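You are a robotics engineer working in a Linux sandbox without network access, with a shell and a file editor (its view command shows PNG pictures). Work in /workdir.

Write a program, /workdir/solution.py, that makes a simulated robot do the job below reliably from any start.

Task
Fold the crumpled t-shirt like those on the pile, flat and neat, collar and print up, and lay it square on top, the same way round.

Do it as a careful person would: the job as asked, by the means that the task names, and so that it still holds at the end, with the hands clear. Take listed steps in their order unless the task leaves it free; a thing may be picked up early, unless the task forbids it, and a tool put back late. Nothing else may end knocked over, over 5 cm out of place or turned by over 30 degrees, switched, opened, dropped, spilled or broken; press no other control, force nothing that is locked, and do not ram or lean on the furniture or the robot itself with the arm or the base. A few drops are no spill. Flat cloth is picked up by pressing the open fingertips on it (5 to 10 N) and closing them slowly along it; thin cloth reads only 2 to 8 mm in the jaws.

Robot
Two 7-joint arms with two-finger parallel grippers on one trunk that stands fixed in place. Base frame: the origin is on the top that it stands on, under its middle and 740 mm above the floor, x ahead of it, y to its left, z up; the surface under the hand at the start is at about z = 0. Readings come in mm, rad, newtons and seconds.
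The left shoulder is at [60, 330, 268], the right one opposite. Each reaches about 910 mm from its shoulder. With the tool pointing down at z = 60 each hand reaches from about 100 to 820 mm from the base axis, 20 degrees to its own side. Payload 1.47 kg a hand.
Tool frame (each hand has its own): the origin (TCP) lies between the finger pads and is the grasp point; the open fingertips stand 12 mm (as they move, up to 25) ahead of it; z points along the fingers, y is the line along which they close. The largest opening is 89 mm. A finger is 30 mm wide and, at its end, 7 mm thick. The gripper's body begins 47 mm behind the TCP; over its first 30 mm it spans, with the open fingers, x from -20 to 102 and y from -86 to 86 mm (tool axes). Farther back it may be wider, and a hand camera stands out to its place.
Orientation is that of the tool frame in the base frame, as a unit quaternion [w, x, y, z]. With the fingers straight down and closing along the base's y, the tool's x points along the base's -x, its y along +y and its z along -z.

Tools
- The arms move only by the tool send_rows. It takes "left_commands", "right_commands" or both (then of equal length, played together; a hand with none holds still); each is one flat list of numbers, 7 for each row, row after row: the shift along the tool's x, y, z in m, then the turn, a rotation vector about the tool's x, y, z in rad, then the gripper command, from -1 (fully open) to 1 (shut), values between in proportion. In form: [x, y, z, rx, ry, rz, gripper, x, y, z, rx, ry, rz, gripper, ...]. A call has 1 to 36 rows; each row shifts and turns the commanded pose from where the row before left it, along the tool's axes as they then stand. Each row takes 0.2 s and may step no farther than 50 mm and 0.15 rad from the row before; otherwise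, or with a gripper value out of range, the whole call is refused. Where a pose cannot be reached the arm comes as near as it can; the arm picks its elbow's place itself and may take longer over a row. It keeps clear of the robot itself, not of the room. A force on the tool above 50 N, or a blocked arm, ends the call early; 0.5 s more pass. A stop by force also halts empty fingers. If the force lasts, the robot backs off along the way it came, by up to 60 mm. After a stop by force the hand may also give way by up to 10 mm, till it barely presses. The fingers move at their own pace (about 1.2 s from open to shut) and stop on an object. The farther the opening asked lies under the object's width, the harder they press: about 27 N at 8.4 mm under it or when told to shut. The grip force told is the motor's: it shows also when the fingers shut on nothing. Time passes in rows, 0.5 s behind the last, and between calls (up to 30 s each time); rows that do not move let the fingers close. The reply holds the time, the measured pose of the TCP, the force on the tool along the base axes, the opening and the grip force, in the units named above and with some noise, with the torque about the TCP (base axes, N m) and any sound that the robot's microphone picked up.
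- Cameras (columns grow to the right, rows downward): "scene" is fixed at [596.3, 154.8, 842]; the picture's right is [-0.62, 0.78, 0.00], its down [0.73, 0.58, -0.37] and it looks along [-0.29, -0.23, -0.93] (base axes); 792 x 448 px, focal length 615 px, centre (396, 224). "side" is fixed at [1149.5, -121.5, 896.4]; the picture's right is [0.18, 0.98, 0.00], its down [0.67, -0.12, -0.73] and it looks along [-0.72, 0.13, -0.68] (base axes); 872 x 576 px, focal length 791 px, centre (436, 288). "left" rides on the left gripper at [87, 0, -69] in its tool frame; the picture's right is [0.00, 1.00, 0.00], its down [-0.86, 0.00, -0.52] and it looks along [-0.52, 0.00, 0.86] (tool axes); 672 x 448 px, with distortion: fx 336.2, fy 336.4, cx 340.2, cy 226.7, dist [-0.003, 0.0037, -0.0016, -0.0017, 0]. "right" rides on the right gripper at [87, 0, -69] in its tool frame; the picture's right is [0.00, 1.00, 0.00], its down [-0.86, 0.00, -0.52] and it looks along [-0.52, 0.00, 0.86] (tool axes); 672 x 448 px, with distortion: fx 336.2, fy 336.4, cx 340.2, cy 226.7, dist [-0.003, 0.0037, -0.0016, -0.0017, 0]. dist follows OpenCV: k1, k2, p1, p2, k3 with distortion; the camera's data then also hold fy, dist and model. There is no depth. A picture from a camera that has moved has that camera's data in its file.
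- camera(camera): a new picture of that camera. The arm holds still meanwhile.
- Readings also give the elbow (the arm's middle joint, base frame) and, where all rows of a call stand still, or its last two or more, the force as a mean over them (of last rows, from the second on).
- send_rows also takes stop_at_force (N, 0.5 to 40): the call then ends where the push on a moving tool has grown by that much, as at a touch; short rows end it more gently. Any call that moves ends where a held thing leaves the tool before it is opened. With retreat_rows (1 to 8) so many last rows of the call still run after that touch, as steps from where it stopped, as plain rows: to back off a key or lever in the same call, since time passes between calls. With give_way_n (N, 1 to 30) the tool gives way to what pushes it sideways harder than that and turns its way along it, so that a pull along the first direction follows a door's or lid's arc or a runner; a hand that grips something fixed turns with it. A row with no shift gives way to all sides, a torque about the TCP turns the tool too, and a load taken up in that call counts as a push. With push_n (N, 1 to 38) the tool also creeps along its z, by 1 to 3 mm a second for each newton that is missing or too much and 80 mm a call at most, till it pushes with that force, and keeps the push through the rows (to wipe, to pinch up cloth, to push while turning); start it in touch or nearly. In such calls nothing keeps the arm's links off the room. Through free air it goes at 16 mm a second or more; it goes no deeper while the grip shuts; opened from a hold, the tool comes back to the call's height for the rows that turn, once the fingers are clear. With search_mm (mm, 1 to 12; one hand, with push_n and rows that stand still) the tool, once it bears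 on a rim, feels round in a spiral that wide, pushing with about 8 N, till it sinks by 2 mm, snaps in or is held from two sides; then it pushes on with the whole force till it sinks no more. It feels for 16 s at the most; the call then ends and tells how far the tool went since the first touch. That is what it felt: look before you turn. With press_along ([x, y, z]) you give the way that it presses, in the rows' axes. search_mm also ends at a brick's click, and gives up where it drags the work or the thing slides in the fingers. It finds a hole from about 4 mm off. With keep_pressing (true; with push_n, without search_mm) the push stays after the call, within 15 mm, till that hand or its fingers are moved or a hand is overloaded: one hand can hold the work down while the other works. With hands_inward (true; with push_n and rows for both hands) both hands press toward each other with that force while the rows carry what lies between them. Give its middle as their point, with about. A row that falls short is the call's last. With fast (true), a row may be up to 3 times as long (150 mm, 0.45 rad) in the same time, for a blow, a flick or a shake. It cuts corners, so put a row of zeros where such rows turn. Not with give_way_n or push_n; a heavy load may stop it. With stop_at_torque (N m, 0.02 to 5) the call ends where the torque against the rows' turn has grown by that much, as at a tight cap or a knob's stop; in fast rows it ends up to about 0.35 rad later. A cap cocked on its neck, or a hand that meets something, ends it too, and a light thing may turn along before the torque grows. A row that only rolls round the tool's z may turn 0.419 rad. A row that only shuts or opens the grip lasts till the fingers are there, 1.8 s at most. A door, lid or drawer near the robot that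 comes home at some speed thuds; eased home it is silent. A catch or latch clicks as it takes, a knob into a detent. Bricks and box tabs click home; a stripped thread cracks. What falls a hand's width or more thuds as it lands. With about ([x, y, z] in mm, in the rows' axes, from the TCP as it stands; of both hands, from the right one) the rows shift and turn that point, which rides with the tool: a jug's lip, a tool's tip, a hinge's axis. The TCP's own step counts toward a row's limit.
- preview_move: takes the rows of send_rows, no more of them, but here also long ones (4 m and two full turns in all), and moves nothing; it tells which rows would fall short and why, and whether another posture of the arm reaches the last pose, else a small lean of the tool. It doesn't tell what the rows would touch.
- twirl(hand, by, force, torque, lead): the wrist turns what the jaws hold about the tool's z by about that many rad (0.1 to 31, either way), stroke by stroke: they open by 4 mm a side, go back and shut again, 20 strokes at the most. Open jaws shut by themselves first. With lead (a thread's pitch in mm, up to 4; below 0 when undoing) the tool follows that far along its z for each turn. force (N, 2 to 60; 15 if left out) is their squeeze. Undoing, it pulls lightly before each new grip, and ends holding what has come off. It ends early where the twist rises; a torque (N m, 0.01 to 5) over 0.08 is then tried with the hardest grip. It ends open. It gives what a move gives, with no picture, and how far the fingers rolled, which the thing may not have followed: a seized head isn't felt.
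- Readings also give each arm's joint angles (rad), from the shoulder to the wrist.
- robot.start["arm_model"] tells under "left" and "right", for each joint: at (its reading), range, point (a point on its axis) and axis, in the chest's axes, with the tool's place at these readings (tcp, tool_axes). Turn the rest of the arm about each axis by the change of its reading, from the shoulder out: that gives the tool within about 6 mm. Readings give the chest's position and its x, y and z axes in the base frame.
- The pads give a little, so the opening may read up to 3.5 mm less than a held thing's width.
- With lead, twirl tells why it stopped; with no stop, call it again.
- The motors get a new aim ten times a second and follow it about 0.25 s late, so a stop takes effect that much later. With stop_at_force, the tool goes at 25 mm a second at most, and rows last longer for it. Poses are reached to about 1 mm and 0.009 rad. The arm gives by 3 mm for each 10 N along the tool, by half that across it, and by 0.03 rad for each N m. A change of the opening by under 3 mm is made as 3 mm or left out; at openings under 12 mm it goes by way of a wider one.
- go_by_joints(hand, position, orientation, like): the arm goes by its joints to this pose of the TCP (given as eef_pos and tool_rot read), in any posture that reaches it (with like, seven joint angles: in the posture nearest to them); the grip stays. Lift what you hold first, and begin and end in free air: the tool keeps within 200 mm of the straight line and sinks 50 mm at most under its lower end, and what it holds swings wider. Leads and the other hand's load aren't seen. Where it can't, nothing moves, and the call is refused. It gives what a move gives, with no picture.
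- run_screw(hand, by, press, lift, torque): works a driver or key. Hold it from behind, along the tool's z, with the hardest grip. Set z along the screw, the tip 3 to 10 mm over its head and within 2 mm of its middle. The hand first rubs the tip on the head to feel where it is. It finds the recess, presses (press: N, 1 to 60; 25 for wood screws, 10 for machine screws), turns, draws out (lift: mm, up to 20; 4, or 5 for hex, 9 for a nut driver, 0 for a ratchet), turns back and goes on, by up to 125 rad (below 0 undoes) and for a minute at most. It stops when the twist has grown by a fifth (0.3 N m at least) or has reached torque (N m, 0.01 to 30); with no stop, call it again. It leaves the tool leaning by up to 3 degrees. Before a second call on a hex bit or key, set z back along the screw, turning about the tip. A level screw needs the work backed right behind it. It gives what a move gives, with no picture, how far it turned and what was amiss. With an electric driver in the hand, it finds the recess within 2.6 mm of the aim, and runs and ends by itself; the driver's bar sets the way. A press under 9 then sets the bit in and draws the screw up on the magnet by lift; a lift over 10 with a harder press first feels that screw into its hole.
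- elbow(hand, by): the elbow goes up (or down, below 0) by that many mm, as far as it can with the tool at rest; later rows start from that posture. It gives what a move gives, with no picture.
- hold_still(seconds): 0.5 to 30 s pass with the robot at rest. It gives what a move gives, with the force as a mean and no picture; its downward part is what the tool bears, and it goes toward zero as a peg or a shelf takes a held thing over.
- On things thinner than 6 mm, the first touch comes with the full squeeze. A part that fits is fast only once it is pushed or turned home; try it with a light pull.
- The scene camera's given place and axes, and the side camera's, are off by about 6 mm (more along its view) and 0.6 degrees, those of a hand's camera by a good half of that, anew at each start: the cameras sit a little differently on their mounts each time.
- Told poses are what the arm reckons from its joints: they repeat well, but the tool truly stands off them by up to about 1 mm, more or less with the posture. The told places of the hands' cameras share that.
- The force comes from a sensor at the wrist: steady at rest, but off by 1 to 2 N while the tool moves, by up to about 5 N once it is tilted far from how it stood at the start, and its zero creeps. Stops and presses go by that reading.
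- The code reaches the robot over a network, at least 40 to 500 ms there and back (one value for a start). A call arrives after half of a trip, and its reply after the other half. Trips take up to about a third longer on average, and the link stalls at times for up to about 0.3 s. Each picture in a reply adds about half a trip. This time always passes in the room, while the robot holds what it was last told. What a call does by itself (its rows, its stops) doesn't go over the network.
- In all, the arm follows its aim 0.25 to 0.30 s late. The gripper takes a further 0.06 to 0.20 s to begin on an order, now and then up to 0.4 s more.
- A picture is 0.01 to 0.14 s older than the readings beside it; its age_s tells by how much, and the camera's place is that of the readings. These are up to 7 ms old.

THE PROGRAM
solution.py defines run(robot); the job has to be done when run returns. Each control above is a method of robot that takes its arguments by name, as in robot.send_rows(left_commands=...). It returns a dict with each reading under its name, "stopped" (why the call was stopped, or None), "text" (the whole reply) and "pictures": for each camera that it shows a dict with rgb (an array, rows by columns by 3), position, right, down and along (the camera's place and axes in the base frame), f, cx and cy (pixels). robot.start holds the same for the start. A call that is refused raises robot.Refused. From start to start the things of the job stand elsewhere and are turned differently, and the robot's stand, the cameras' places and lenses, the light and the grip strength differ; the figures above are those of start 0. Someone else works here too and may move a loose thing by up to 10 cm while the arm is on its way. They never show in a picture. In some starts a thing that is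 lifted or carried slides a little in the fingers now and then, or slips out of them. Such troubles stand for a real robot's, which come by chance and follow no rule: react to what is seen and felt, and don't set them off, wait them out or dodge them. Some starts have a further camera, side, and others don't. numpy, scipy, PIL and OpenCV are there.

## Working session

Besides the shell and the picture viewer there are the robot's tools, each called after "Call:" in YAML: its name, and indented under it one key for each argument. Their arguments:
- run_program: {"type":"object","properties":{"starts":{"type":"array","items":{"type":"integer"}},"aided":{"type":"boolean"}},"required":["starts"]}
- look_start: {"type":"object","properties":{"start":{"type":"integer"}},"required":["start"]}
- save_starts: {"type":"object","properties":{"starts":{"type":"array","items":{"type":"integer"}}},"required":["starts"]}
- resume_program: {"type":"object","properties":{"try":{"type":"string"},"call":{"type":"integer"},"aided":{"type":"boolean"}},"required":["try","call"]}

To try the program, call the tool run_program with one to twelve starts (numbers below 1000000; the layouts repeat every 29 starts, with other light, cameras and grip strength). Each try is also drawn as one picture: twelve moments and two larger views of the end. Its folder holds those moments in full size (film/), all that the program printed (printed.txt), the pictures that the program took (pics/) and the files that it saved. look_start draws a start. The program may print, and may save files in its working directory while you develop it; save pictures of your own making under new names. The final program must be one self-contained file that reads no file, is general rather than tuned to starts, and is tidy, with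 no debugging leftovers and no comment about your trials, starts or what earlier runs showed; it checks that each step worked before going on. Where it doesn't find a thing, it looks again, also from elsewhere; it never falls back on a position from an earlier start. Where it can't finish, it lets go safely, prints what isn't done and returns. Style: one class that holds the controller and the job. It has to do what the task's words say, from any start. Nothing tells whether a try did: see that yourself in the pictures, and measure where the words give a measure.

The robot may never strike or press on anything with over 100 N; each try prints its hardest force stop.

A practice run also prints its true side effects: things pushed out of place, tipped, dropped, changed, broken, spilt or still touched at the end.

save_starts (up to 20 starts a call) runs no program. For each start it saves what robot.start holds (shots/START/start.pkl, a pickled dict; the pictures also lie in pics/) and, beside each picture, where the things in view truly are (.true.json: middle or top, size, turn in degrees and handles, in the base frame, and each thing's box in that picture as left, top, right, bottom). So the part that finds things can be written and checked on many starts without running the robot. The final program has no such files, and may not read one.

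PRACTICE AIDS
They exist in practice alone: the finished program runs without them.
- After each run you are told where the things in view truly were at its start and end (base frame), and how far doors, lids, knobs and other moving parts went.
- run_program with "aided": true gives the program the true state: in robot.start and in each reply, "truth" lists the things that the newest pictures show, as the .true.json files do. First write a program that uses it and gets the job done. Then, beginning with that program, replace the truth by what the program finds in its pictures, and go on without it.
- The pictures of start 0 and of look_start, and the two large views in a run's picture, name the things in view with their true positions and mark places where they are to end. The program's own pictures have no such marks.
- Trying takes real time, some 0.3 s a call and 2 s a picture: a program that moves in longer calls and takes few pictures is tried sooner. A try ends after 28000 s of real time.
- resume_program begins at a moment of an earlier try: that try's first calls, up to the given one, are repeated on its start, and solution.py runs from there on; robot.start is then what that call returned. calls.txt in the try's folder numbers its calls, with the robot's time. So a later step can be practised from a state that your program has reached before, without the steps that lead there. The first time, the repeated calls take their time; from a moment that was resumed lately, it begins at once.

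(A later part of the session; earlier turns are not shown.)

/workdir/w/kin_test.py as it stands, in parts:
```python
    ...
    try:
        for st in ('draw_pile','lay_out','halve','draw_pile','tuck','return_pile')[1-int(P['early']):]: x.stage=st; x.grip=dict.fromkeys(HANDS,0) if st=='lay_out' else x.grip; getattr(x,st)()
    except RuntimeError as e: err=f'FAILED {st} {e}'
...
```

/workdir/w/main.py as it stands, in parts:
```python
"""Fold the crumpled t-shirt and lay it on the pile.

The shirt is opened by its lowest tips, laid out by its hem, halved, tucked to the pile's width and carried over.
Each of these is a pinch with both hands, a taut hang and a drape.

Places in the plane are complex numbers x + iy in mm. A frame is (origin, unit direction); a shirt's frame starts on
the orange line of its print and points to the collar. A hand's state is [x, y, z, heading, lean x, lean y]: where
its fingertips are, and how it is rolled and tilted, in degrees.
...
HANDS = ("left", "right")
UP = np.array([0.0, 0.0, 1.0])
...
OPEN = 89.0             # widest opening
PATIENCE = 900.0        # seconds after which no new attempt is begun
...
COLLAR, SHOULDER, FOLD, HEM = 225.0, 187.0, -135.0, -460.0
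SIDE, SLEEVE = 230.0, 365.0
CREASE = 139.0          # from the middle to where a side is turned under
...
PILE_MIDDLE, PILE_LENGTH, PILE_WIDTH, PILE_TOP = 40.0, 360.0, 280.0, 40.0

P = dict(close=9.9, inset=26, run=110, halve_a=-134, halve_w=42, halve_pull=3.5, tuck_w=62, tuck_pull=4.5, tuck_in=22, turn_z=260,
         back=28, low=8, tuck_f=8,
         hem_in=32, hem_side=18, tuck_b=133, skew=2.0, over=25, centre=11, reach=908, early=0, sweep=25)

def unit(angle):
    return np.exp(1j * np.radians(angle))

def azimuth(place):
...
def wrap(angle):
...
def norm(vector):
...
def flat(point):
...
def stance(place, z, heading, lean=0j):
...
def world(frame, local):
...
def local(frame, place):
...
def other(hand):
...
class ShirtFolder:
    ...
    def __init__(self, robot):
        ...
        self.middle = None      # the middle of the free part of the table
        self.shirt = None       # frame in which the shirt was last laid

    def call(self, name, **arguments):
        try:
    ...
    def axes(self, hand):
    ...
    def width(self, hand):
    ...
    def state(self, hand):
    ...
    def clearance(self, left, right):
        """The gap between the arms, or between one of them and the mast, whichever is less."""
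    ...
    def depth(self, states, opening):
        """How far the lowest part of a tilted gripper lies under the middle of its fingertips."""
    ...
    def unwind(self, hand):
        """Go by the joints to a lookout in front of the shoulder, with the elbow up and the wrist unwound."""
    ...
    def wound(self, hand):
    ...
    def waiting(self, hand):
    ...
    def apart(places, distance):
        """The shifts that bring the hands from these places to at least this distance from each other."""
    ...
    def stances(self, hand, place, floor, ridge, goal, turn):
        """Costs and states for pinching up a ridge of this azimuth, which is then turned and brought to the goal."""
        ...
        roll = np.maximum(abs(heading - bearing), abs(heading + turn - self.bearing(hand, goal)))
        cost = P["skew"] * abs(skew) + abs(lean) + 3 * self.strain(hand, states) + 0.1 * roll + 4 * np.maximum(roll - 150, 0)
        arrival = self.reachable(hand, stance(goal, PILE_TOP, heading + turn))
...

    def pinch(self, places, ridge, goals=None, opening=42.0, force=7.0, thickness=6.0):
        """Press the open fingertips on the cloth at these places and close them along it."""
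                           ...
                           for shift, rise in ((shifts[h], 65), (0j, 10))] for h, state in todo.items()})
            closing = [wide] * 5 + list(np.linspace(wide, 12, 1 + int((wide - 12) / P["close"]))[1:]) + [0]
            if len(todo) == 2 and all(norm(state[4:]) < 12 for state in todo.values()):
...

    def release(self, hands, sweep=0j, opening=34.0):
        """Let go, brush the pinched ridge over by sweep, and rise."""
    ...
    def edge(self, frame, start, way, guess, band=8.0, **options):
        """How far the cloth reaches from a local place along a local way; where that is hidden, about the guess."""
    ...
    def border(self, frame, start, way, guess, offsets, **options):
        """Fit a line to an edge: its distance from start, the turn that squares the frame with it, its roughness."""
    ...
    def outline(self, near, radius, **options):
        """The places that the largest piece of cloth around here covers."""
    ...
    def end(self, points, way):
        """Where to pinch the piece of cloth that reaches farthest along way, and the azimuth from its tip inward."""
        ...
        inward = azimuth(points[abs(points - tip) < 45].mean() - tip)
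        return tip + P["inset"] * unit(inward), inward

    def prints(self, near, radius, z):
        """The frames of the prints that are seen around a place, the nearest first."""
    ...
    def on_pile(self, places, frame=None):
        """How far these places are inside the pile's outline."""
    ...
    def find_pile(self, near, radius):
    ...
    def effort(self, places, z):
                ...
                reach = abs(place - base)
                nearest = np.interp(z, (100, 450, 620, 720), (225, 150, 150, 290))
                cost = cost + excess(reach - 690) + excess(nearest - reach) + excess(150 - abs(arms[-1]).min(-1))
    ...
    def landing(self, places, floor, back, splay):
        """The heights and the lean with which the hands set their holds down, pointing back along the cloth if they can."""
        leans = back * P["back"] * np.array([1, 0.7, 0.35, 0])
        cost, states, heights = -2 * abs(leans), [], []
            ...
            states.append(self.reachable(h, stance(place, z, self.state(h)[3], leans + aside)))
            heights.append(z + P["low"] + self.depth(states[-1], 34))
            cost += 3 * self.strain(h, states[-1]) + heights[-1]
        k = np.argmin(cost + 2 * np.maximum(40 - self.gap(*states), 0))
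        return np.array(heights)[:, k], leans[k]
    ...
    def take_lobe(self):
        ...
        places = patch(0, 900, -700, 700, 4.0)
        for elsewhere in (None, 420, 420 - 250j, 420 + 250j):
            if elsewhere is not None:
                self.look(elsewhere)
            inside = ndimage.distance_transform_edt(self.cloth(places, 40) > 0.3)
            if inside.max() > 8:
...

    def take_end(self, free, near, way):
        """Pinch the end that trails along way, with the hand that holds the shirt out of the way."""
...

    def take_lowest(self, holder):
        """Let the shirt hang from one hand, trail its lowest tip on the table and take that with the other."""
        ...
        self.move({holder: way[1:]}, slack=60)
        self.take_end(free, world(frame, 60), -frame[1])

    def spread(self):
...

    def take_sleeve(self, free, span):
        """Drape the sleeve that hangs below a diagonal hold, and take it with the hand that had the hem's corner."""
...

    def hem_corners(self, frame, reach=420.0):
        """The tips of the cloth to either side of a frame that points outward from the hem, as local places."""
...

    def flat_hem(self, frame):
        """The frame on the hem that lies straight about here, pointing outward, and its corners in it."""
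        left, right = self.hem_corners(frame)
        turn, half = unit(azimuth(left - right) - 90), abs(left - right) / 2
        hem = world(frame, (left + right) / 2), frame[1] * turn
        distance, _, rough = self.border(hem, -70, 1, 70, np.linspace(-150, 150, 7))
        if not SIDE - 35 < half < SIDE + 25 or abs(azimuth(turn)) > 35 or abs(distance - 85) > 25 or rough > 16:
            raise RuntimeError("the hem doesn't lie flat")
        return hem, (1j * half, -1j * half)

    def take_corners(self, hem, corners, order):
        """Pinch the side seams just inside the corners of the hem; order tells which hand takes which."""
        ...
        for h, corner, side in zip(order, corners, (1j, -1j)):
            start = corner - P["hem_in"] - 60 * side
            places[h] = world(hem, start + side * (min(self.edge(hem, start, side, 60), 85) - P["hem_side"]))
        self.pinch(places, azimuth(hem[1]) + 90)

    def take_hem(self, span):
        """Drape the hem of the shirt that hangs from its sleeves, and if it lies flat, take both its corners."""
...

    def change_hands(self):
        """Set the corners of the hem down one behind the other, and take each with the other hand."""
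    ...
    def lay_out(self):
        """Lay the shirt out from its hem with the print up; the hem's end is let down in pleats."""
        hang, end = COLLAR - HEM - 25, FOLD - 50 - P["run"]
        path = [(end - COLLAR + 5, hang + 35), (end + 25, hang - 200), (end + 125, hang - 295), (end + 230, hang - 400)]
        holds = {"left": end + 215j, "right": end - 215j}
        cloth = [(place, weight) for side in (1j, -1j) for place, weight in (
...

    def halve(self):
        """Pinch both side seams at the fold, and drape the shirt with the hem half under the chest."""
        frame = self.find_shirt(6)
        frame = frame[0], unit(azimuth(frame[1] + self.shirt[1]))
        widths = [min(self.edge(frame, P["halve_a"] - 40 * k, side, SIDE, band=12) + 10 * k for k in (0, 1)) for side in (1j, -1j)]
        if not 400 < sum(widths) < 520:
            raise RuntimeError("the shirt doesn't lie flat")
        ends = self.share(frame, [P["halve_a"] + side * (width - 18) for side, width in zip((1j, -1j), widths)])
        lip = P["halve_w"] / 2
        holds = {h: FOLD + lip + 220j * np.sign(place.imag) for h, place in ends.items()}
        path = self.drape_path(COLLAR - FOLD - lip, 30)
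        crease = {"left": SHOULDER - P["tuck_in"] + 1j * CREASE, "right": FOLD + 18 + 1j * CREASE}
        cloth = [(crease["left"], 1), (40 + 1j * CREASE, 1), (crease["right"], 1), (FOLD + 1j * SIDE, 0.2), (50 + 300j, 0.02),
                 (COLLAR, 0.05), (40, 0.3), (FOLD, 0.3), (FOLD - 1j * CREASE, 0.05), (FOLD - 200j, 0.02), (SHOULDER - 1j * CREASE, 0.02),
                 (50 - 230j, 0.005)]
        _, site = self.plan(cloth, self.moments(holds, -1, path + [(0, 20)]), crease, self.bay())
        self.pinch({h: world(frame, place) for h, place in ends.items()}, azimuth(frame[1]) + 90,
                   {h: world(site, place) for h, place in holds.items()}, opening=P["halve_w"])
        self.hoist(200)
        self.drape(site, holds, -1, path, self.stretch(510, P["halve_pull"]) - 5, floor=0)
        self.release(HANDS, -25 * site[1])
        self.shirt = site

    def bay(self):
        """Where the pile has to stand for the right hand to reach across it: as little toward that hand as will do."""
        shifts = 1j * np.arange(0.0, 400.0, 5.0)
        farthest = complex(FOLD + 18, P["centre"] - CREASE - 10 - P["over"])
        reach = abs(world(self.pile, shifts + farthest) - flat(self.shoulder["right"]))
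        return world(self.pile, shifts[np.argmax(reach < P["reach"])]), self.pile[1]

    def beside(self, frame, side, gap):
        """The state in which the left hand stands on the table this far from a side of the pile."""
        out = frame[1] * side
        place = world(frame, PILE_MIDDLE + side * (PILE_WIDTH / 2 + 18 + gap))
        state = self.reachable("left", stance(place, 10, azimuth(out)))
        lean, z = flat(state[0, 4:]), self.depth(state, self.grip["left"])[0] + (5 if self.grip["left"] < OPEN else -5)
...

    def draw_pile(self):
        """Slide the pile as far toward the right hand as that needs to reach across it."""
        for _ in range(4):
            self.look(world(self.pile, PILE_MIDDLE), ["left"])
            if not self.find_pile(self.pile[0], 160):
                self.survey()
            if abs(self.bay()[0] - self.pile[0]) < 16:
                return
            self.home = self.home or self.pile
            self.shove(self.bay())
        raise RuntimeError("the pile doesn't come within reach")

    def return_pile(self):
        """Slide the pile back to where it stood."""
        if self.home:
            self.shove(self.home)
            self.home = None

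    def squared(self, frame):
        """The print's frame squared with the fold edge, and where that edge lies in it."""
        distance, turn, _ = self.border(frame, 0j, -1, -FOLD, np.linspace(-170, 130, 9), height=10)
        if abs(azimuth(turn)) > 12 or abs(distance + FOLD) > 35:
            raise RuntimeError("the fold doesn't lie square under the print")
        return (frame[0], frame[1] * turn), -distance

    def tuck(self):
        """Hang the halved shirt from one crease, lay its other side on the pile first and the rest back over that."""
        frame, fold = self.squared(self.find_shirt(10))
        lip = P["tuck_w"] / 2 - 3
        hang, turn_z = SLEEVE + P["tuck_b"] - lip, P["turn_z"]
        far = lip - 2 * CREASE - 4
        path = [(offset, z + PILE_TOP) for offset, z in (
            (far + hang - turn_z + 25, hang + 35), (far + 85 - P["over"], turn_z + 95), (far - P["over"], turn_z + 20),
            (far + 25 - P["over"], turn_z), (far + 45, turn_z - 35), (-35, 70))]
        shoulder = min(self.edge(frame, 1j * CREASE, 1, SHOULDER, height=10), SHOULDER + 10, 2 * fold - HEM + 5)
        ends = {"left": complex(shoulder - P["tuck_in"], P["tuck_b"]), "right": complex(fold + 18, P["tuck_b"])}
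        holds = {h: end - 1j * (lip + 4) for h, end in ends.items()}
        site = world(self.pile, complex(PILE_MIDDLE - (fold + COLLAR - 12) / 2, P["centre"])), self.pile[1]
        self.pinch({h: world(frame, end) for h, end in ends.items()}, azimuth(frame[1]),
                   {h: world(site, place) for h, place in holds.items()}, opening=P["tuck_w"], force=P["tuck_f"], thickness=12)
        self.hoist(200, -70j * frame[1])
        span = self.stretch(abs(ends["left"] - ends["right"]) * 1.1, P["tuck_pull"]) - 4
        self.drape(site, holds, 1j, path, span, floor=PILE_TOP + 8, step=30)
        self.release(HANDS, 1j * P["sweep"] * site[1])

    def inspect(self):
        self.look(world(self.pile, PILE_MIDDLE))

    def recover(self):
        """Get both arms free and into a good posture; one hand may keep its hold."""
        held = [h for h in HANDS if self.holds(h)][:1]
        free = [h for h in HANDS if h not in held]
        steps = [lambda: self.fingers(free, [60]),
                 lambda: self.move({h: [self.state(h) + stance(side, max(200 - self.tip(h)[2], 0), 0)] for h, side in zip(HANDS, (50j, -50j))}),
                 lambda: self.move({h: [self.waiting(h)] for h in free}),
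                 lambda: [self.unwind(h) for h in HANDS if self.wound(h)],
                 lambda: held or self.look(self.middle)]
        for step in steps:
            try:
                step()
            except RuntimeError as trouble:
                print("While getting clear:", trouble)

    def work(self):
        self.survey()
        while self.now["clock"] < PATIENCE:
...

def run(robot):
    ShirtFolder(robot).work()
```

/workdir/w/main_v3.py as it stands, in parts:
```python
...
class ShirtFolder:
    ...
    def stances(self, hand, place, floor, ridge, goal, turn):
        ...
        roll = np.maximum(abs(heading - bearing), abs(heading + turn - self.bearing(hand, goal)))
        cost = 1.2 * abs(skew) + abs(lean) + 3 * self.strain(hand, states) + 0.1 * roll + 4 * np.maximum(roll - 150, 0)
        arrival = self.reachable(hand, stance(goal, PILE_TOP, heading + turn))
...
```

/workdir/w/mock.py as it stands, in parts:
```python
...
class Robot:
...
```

View /tmp/a.png

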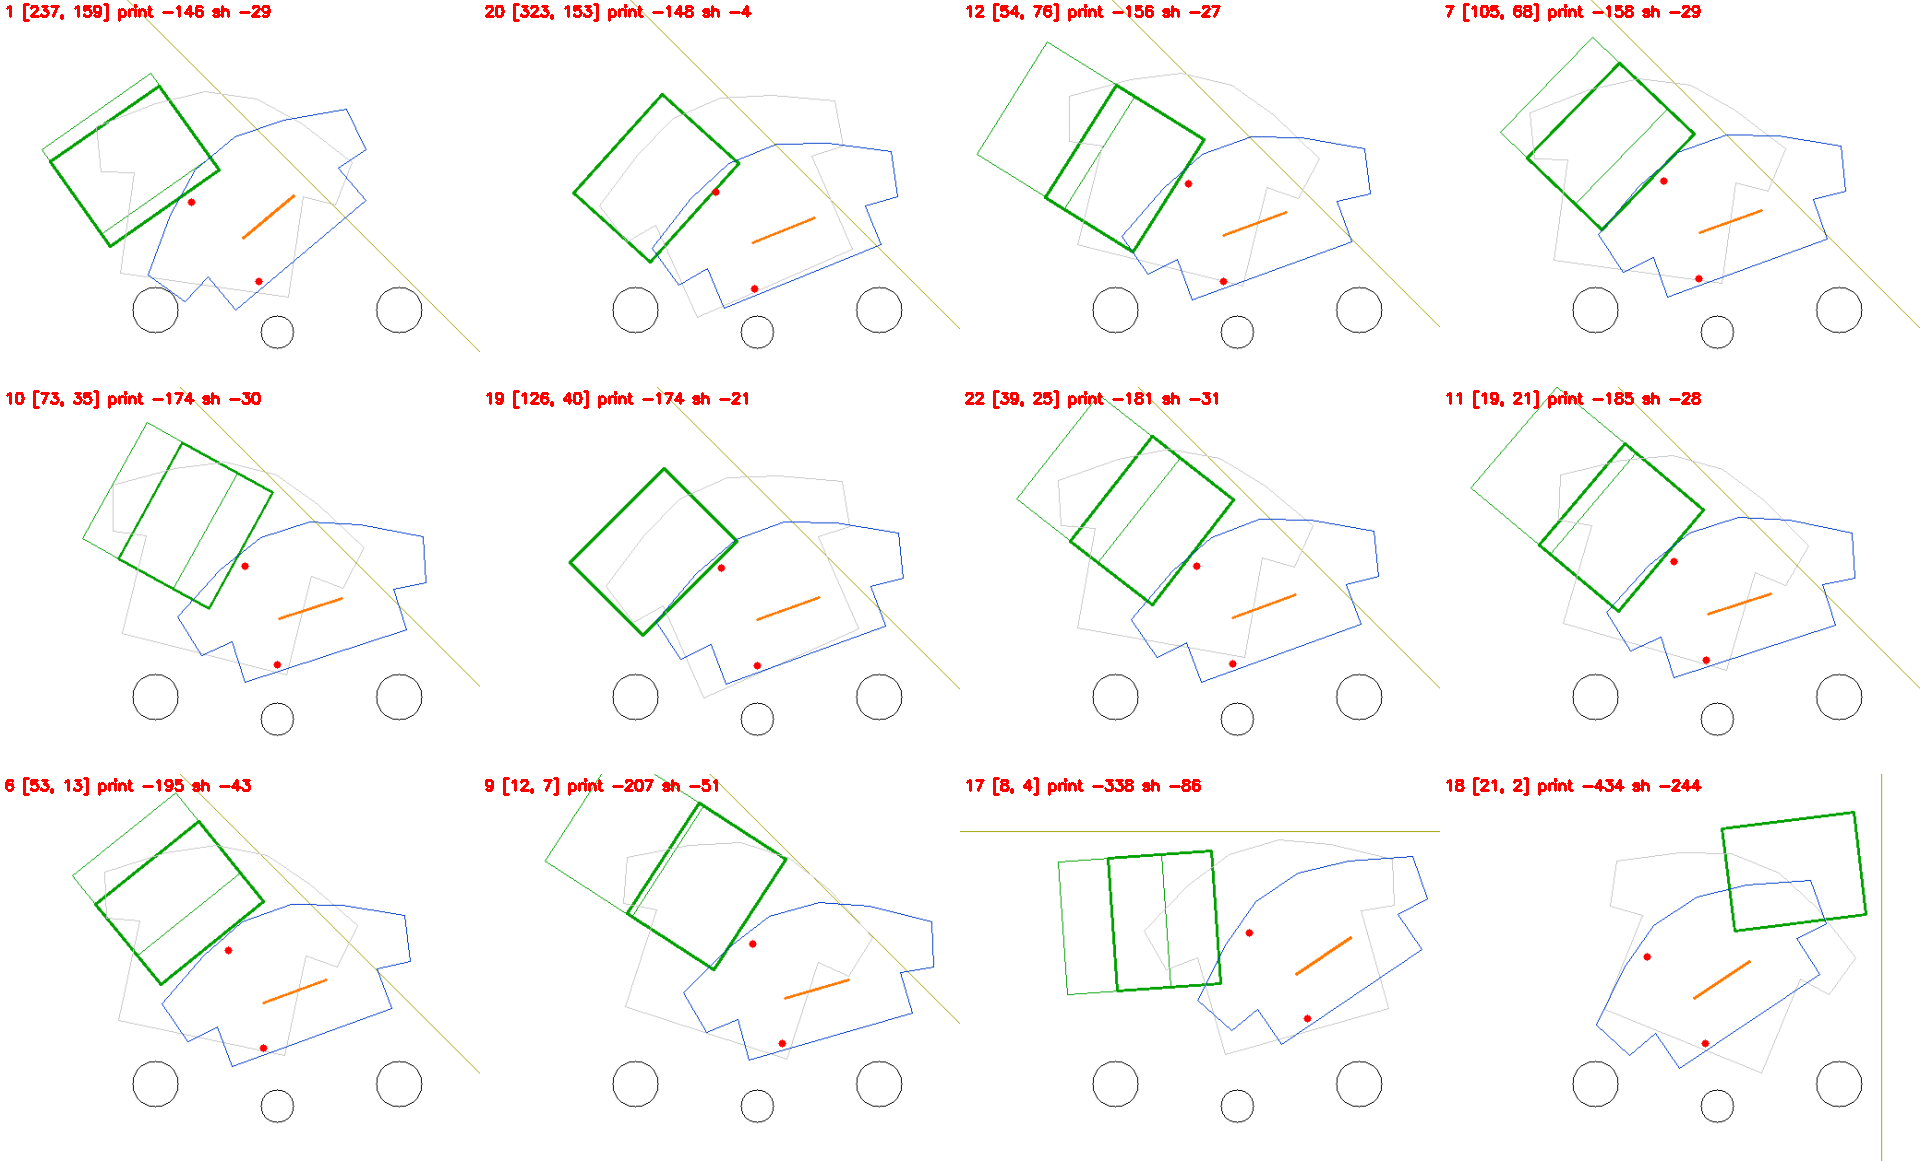

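```bash
cd /workdir/w; python3 - <<'EOF'
import re
m=open('main.py').read()
def rep(a,b,cnt=1):
    global m
    assert m.count(a)>=1,a
    assert cnt==0 or m.count(a)==cnt,(m.count(a),a)
    m=m.replace(a,b)
def cut(start,end,new):
    global m
    i=m.index(start); j=m.index(end,i)
    m=m[:i]+new+m[j:]

# ---- header and constants
cut('"""Fold the crumpled','Places in the plane','''"""Fold the crumpled t-shirt and lay it on the pile.

The shirt is opened by its lowest tips, laid out by its hem and halved. Then it is hung from one crease and laid on the
pile with both sides turned under. Each of these is a pinch, a taut hang and a drape. A pile that one hand can't reach
across is slid toward that hand for the last step, and slid back afterwards.

''')
cut('P = dict(close','def unit(','''# Folding it onto the pile.
CENTRE = 11.0           # the drape is aimed this far aside, since the cloth falls short of the hands
BEYOND = 12.0           # how far the hands go past the far crease
REACH = 908.0           # of the fingertips from the shoulder, with the hand leaning


''')
rep('P["skew"] * abs(skew)','2 * abs(skew)')
rep('int((wide - 12) / P["close"])','int((wide - 12) / 9.9)')
rep('tip + P["inset"] * unit(inward)','tip + 26 * unit(inward)')
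rep('back * P["back"] * np.array([1, 0.7, 0.35, 0])','back * np.array([28, 20, 10, 0])')
rep('z + P["low"] + self.depth','z + 8 + self.depth')
rep('2 * np.maximum(40 - self.gap(*states), 0))','2 * np.maximum(40 - self.clearance(*states), 0))')
rep('corner - P["hem_in"] - 60 * side','corner - 32 - 60 * side')
rep('- P["hem_side"]))','- 18))')
rep('''        self.shirt = None       # frame in which the shirt was last laid
''','''        self.shirt = None       # frame in which the shirt was last laid
        self.stacked = False    # whether the shirt has been brought over the pile
''')

# ---- pinch
cut('    def pinch(self','    def release(self','''    def pinch(self, places, ridges, goals=None, opening=42.0, force=7.0, thickness=6.0, least=0.0):
        """Press the open fingertips on the cloth at these places and close them along it; tell where they hold it.

        A hand that gets less than `least` mm of cloth tries again, a little nearer to the other one."""
        goals = goals or places
        turn = 0.0
        if len(places) == 2:
            turn = np.diff([wrap(azimuth(p["left"] - p["right"]) - 90) for p in (places, goals)])[0]
        costs, states = {}, {}
        for h in HANDS:
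            costs[h], states[h] = np.zeros(1), self.state(h)[None]
            if h in places:
                floor = PILE_TOP * (self.on_pile(places[h]) > -25)
                cost, options = self.stances(h, places[h], floor, ridges, goals[h], turn)
                if len(places) == 2:
                    cost -= 15 * (unit(options[:, 3]) / unit(azimuth(places[h] - places[other(h)]))).real
                best = np.argsort(cost)[:24]
                costs[h], states[h] = cost[best], options[best]
        i, j = np.indices((len(costs["left"]), len(costs["right"]))).reshape(2, -1)
        gap = self.clearance(states["left"][i], states["right"][j])
        k = np.argmin(costs["left"][i] + costs["right"][j] + 0.3 * np.maximum(90 - gap, 0) + 5 * np.maximum(25 - gap, 0))
        todo, places = {h: states[h][index[k]] for h, index in zip(HANDS, (i, j)) if h in places}, dict(places)
        for attempt in range(3):
            wide = min(opening + 12 * attempt, OPEN)
            self.grip.update(dict.fromkeys(todo, wide))
            shifts = self.apart({h: places[h] for h in todo}, 250)
            self.move({h: [state + stance(shift, thickness + self.depth(state[None], wide)[0] + rise, 0)
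                           for shift, rise in ((shifts[h], 65), (0j, 10))] for h, state in todo.items()})
            closing = [wide] * 5 + list(np.linspace(wide, 12, 1 + int((wide - 12) / 9.9))[1:]) + [0]
            if len(todo) == 2 and all(norm(state[4:]) < 12 for state in todo.values()):
                self.fingers(todo, closing, push_n=force + attempt)
            else:
                for h in todo:
                    self.fingers([h], closing, push_n=force + attempt, press_along=self.axes(h).inv().apply(-UP).tolist())
            todo = {h: state for h, state in todo.items() if not self.holds(h) or self.width(h) < least * (attempt == 0)}
            if not todo:
                return places
            self.fingers(todo, [wide])
            for h in todo:
                inward = 12 * unit(azimuth(places[other(h)] - places[h])) if len(places) == 2 else 0j
                todo[h], places[h] = todo[h] + stance(inward, 0, 0), places[h] + inward
        raise RuntimeError("a pinch stays empty")

'''.replace('ridges','ridge'))

# ---- opening out
cut('    def take_end(self','    def take_lowest(self','''    def take_back(self):
        """Pinch the shirt that lies badly on the pile by a shoulder, and tell with which hand."""
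        hand = HANDS[int(self.pile[0].imag < 0)]
        self.move({other(hand): [self.waiting(other(hand))], hand: [self.waiting(hand)]}, slack=80)
        self.pinch({hand: world(self.pile, SHOULDER - 40 + 90j)}, azimuth(self.pile[1]), opening=60, thickness=50)
        return hand

    def take_end(self, free, near, way):
        """Pinch the end that the last picture shows trailing along way, with the other hand out of the way."""
        holder = other(free)
        place, ridge = self.end(self.outline(near, 300), way)
        if abs(place - flat(self.tip(holder))) < 230:
            self.move({holder: [self.nook(holder, place - 340 * way, 140, place)]}, slack=200)
            self.look(place, [free], 370)
            place, ridge = self.end(self.outline(place, 300), way)
        self.pinch({free: place}, ridge)

''')
rep('''        self.take_end(free, world(frame, 60), -frame[1])
''','''        self.look(world(frame, 60), [free], 370)
        self.take_end(free, world(frame, 60), -frame[1])
''')
cut('    def take_sleeve(self','    def hem_corners(self','')
cut('    def flat_hem(self','    def take_corners(self','''    def flat_hem(self, frame):
        """If the hem lies straight about here: the frame on it, pointing outward, and its corners in that frame."""
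        left, right = self.hem_corners(frame)
        turn, half = unit(azimuth(left - right) - 90), abs(left - right) / 2
        hem = world(frame, (left + right) / 2), frame[1] * turn
        distance, _, rough = self.border(hem, -70, 1, 70, np.linspace(-150, 150, 7))
        if abs(half - SIDE + 10) < 30 and abs(azimuth(turn)) < 30 and abs(distance - 84) < 14 and rough < 11 and (left + right).real > -280:
            return hem, (1j * half, -1j * half)
        return None

''')
cut('    def take_hem(self','    def change_hands(self','''    def take_below(self, free):
        """Drape what hangs below the two holds. If that is the hem, take its corners and tell so; else take its tip with one hand."""
        span = self.spread()
        path = [(-75, 565), (200, 285)]
        cloth = [(place, weight) for side in (1j, -1j) for place, weight in (
            (10 + SIDE * side, 1), (-30 + SIDE * side, 1), (-90 + SIDE * side, 0.2), (0, 0.5), (-230 + 150 * side, 0.03), (-300, 0.02))]
        sites = []
        for side in (1j, -1j):
            holds = {"left": side * span / 2, "right": -side * span / 2}
            then = {"left": side * 210 - 30, "right": -side * 210 - 30}
            sites.append((*self.plan(cloth, self.moments(holds, -1, path), then), holds))
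        _, frame, holds = min(sites, key=lambda site: site[0])
        self.drape(frame, holds, -1, path, span - 12)
        tip = world(frame, -40 + 0.2 * holds[free])
        self.move({h: [self.nook(h, world(frame, 0.5 * place - 245), 120, None if h == free else tip)]
                   for h, place in holds.items()}, slack=80)
        self.release([free], opening=60)
        self.look(tip, [free], 400)
        if not self.flat_hem(frame):
            self.take_end(free, tip, frame[1])
            return False
        self.release([other(free)], opening=60)
        self.look(world(frame, -40))
        hem = self.flat_hem(frame)
        if not hem:
            raise RuntimeError("the hem doesn't lie flat")
        self.take_corners(*hem, HANDS if holds["left"].imag > 0 else HANDS[::-1])
        return True

    def open_out(self):
        """Go from tip to tip, the hands taking turns, until they hold the two corners of the hem.

        Below a sleeve hangs the far corner of the hem, below these two the other sleeve, and below both sleeves the
        hem. From any other tips the same steps soon lead to these."""
        stacked, self.stacked = self.stacked, False
        holder = next((h for h in HANDS if self.holds(h)), None) or (self.take_back() if stacked else self.take_lobe())
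        self.take_lowest(holder)
        if not any(self.take_below(free) for free in (other(holder), holder) * 3):
            raise RuntimeError("the hem doesn't come to hang straight")

''')

# ---- lay_out
rep('''        hang, end = COLLAR - HEM - 25, FOLD - 50 - P["run"]
        path = [(end - COLLAR + 5, hang + 35), (end + 25, hang - 200), (end + 125, hang - 295), (end + 230, hang - 400)]
''','''        end = FOLD - 160
        path = [(-540, 695), (-245, 480), (-105, 365), (0, 250)]
''')

# ---- halve .. end
cut('    def halve(self','    def beside(self','''    def halve(self):
        """Pinch both side seams at the fold, and drape the shirt with the hem half under the chest."""
        frame = self.find_shirt(6)
        frame = frame[0], unit(azimuth(frame[1] + self.shirt[1]))
        widths = [min(self.edge(frame, FOLD - 40 * k, side, SIDE, band=12) + 10 * k for k in (0, 1)) for side in (1j, -1j)]
        if not 400 < sum(widths) < 520:
            raise RuntimeError("the shirt doesn't lie flat")
        ends = self.share(frame, [FOLD + 1 + side * (width - 18) for side, width in zip((1j, -1j), widths)])
        lip = 21
        holds = {h: FOLD + lip + 220j * np.sign(place.imag) for h, place in ends.items()}
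        path = self.drape_path(COLLAR - FOLD - lip, 30)
        crease = {"left": SHOULDER - 22 + 1j * CREASE, "right": FOLD + 18 + 1j * CREASE}
        cloth = [(crease["left"] + 10 + 20j, 1.5), (crease["left"] + 10 - 20j, 1.5), (40 + 1j * CREASE, 1), (crease["right"], 1),
                 (FOLD + 1j * SIDE, 0.1), (50 + 300j, 0.01), (COLLAR, 0.02), (40, 0.3), (FOLD, 0.3), (FOLD - 1j * CREASE, 0.05),
                 (FOLD - 180j, 0.02), (SHOULDER - 100j, 0.005)]
        _, site = self.plan(cloth, self.moments(holds, -1, path + [(0, 20)]), crease, self.bay())
        self.pinch({h: world(frame, place) for h, place in ends.items()}, azimuth(frame[1]) + 90,
                   {h: world(site, place) for h, place in holds.items()}, opening=2 * lip)
        self.hoist(200)
        self.drape(site, holds, -1, path, self.stretch(510, 3.5) - 5, floor=0)
        self.release(HANDS, -25 * site[1])
        self.shirt = site

    def overreach(self, pile):
        """By how much the far crease is beyond the right hand's reach if the pile stands in this frame."""
        farthest = world(pile, complex(FOLD + 18, CENTRE - CREASE - 10 - BEYOND))
        return abs(farthest - flat(self.shoulder["right"])) - REACH

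    def bay(self):
        """Where the pile has to stand for the right hand to reach across it: as little toward that hand as will do."""
        home = self.home or self.pile
        origins = world(home, 1j * np.arange(0.0, 400.0, 5.0))
        return origins[np.argmax(self.overreach((origins, home[1])) < 0)], home[1]

''')
cut('    def draw_pile(self','    def squared(self','''    def draw_pile(self):
        """Slide the pile as far toward the right hand as that needs to reach across it."""
        for _ in range(4):
            self.look(world(self.pile, PILE_MIDDLE), ["left"])
            if not self.find_pile(self.pile[0], 160):
                self.survey()
            if self.overreach(self.pile) < 14:
                return
            self.home = self.home or self.pile
            self.shove(self.bay())
        raise RuntimeError("the pile doesn't come within reach")

    def top_print(self):
        """Look at the pile and tell the frame of the print that lies on top, if one is seen."""
        self.look(world(self.pile, PILE_MIDDLE))
        return next(iter(self.prints(self.pile[0], 130, PILE_TOP + 25 * self.stacked)), None)

    def return_pile(self):
        """Slide the pile back to where it stood; the print on top shows how far it has come."""
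        before = self.home and self.top_print()
        for _ in range(3):
            if not self.home or abs(local(self.home, self.pile[0]).imag) < 20:
                self.home = None
                return
            start = self.pile
            self.shove(self.home)
            after = self.top_print()
            if before and after:
                self.pile = world(after, local(before, start[0])), start[1] * after[1] / before[1]
            before = after
        raise RuntimeError("the pile doesn't come back to its place")

''')
cut('    def tuck(self','def run(robot)','''    def tuck(self):
        """Hang the halved shirt from one crease, lay its other side on the pile first and the rest back over that."""
        frame, fold = self.squared(self.find_shirt(10))
        lip, line = 28, CREASE - 6
        hang, far = SLEEVE + line - lip, lip - 2 * CREASE - 4
        path = [(offset, z + PILE_TOP) for offset, z in (
            (far + hang - 235, hang + 35), (far + 85 - BEYOND, 355), (far - BEYOND, 280), (far + 25 - BEYOND, 260), (far + 45, 225), (-35, 70))]
        shoulder = min(self.edge(frame, 1j * CREASE, 1, SHOULDER, height=10), SHOULDER + 10, 2 * fold - HEM + 5)
        options = shoulder - np.arange(22.0, 70.0, 4.0) + 1j * line
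        ends = {"left": options[np.argmin(np.maximum(self.on_pile(world(frame, options)), -36))], "right": complex(fold + 18, line)}
        site = world(self.pile, complex(PILE_MIDDLE - (fold + COLLAR - 22) / 2, CENTRE)), self.pile[1]
        taken = self.pinch({h: world(frame, end) for h, end in ends.items()}, azimuth(frame[1]),
                           {h: world(site, end - 1j * lip) for h, end in ends.items()}, opening=62, force=8, thickness=12, least=4.4)
        holds = {h: local(frame, place) - 1j * (lip + 4) for h, place in taken.items()}
        self.hoist(200, -70j * frame[1])
        span = self.stretch(abs(holds["left"] - holds["right"]) * 1.1, 4.5) - 4
        self.stacked = True
        self.drape(site, holds, 1j, path, span, floor=PILE_TOP + 8, step=30)
        self.release(HANDS, 25j * site[1])

    def inspect(self):
        """Compare the shirt on the pile with the pile's own top shirt."""
        frame = self.top_print()
        if not frame:
            raise RuntimeError("the print doesn't show on top of the pile")
        offset, turn = local(self.pile, frame[0]), azimuth(frame[1] / self.pile[1])
        beyond = -self.on_pile(self.outline(world(self.pile, PILE_MIDDLE), 330, height=PILE_TOP + 20, pile=True)).min()
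        print(f"The print lies {offset.real:.0f} mm along and {offset.imag:.0f} mm across from the pile's, turned by {turn:.0f} degrees; "
              f"the cloth reaches {beyond:.0f} mm past the pile's edges.")
        if abs(offset.real) > 30 or abs(offset.imag) > 25 or abs(turn) > 8 or beyond > 25:
            raise RuntimeError("the shirt doesn't lie square on the pile")

    def attempt(self, *steps):
        """Run each of these steps, whether or not the ones before it work."""
        for step in steps:
            try:
                step()
            except RuntimeError as trouble:
                print("While getting clear:", trouble)

    def put_down(self, hand):
        """Lay what a hand holds on the free part of the table."""
        self.move({hand: [self.nook(hand, self.middle, z) for z in (500, 60)]}, slack=80)
        self.release([hand], opening=60)

    def recover(self, keep):
        """Get both arms free and the pile to its place. With keep, one hand may keep its hold."""
        held = [h for h in HANDS if self.holds(h)][:1]
        free = [h for h in HANDS if h not in held]
        self.attempt(lambda: self.fingers(free, [60]),
                     lambda: self.move({h: [self.state(h) + stance(side, max(200 - self.tip(h)[2], 0), 0)] for h, side in zip(HANDS, (50j, -50j))}),
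                     lambda: self.move({h: [self.waiting(h)] for h in free}),
                     lambda: [self.unwind(h) for h in HANDS if self.wound(h)])
        if held and (self.home or not keep):
            self.stacked = False
            self.attempt(lambda: self.put_down(held[0]), lambda: self.fingers(held, [60]))
        self.attempt(self.return_pile)

    def work(self):
        """Do the job, starting over from wherever the shirt is when a step doesn't work."""
        while True:
            try:
                if self.middle is None:
                    self.survey()
                for step in (self.open_out, self.lay_out, self.halve, self.draw_pile, self.tuck, self.inspect):
                    step()
                break
            except RuntimeError as trouble:
                again = self.now["clock"] < PATIENCE
                print("Starting over:" if again else "The shirt isn't folded neatly onto the pile:", trouble)
                self.recover(again)
                if not again:
                    break
        self.attempt(self.return_pile, lambda: self.move({h: [self.waiting(h)] for h in HANDS}, slack=80))
        if self.home:
            print("The pile isn't back in its place.")


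''')
rep('''        for elsewhere in (None, 420, 420 - 250j, 420 + 250j):
            if elsewhere is not None:
                self.look(elsewhere)
''','''        for elsewhere in ((self.middle,) if self.shirt else (None,)) + (420, 420 - 250j, 420 + 250j):
            if elsewhere is not None:
                self.look(elsewhere)
''')
rep('nearest = np.interp(z, (100, 450, 620, 720), (225, 150, 150, 290))','nearest = np.interp(z, (0, 20, 450, 620, 720), (225, 190, 150, 150, 290))')
open('main.py','w').write(m)
assert 'P[' not in m.replace('TIP[',''), re.findall(r'.*P\[.*',m)
EOF
sed -i "s/^for kv in os.environ.get('PV','').split(): .*/for kv in os.environ.get('PV','').split(): k,v=kv.split('='); globals()[k]=float(v)/; s/('draw_pile','lay_out','halve','draw_pile','tuck','return_pile')\[1-int(P\['early'\]):\]/('lay_out','halve','draw_pile','tuck','return_pile')/" kin_test.py
python3 sites.py 1 20 12 7 10 19 22 11 6 9 17 18
```

```text
1 [209, 89] print -134 sh -43 (276-30j) 16
20 [306, 110] print -106 sh -44 (276-132j) 12
12 [37, 47] print -135 sh -53 (294-78j) 14
7 [74, 43] print -137 sh -56 (294-72j) 14
10 [51, 23] print -153 sh -67 (294-126j) 12
19 [125, 30] print -153 sh -54 (288-126j) 12
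22 [26, 20] print -160 sh -62 (300-108j) 12
11 [13, 18] print -168 sh -62 (300-96j) 14
6 [35, 14] print -174 sh -72 (300-90j) 14
9 [8, 7] print -198 sh -89 (300-192j) 8
17 [7, 7] print -332 sh -110 (414-252j) 30
18 [20, 1] print -422 sh -222 (336-24j) 28
```

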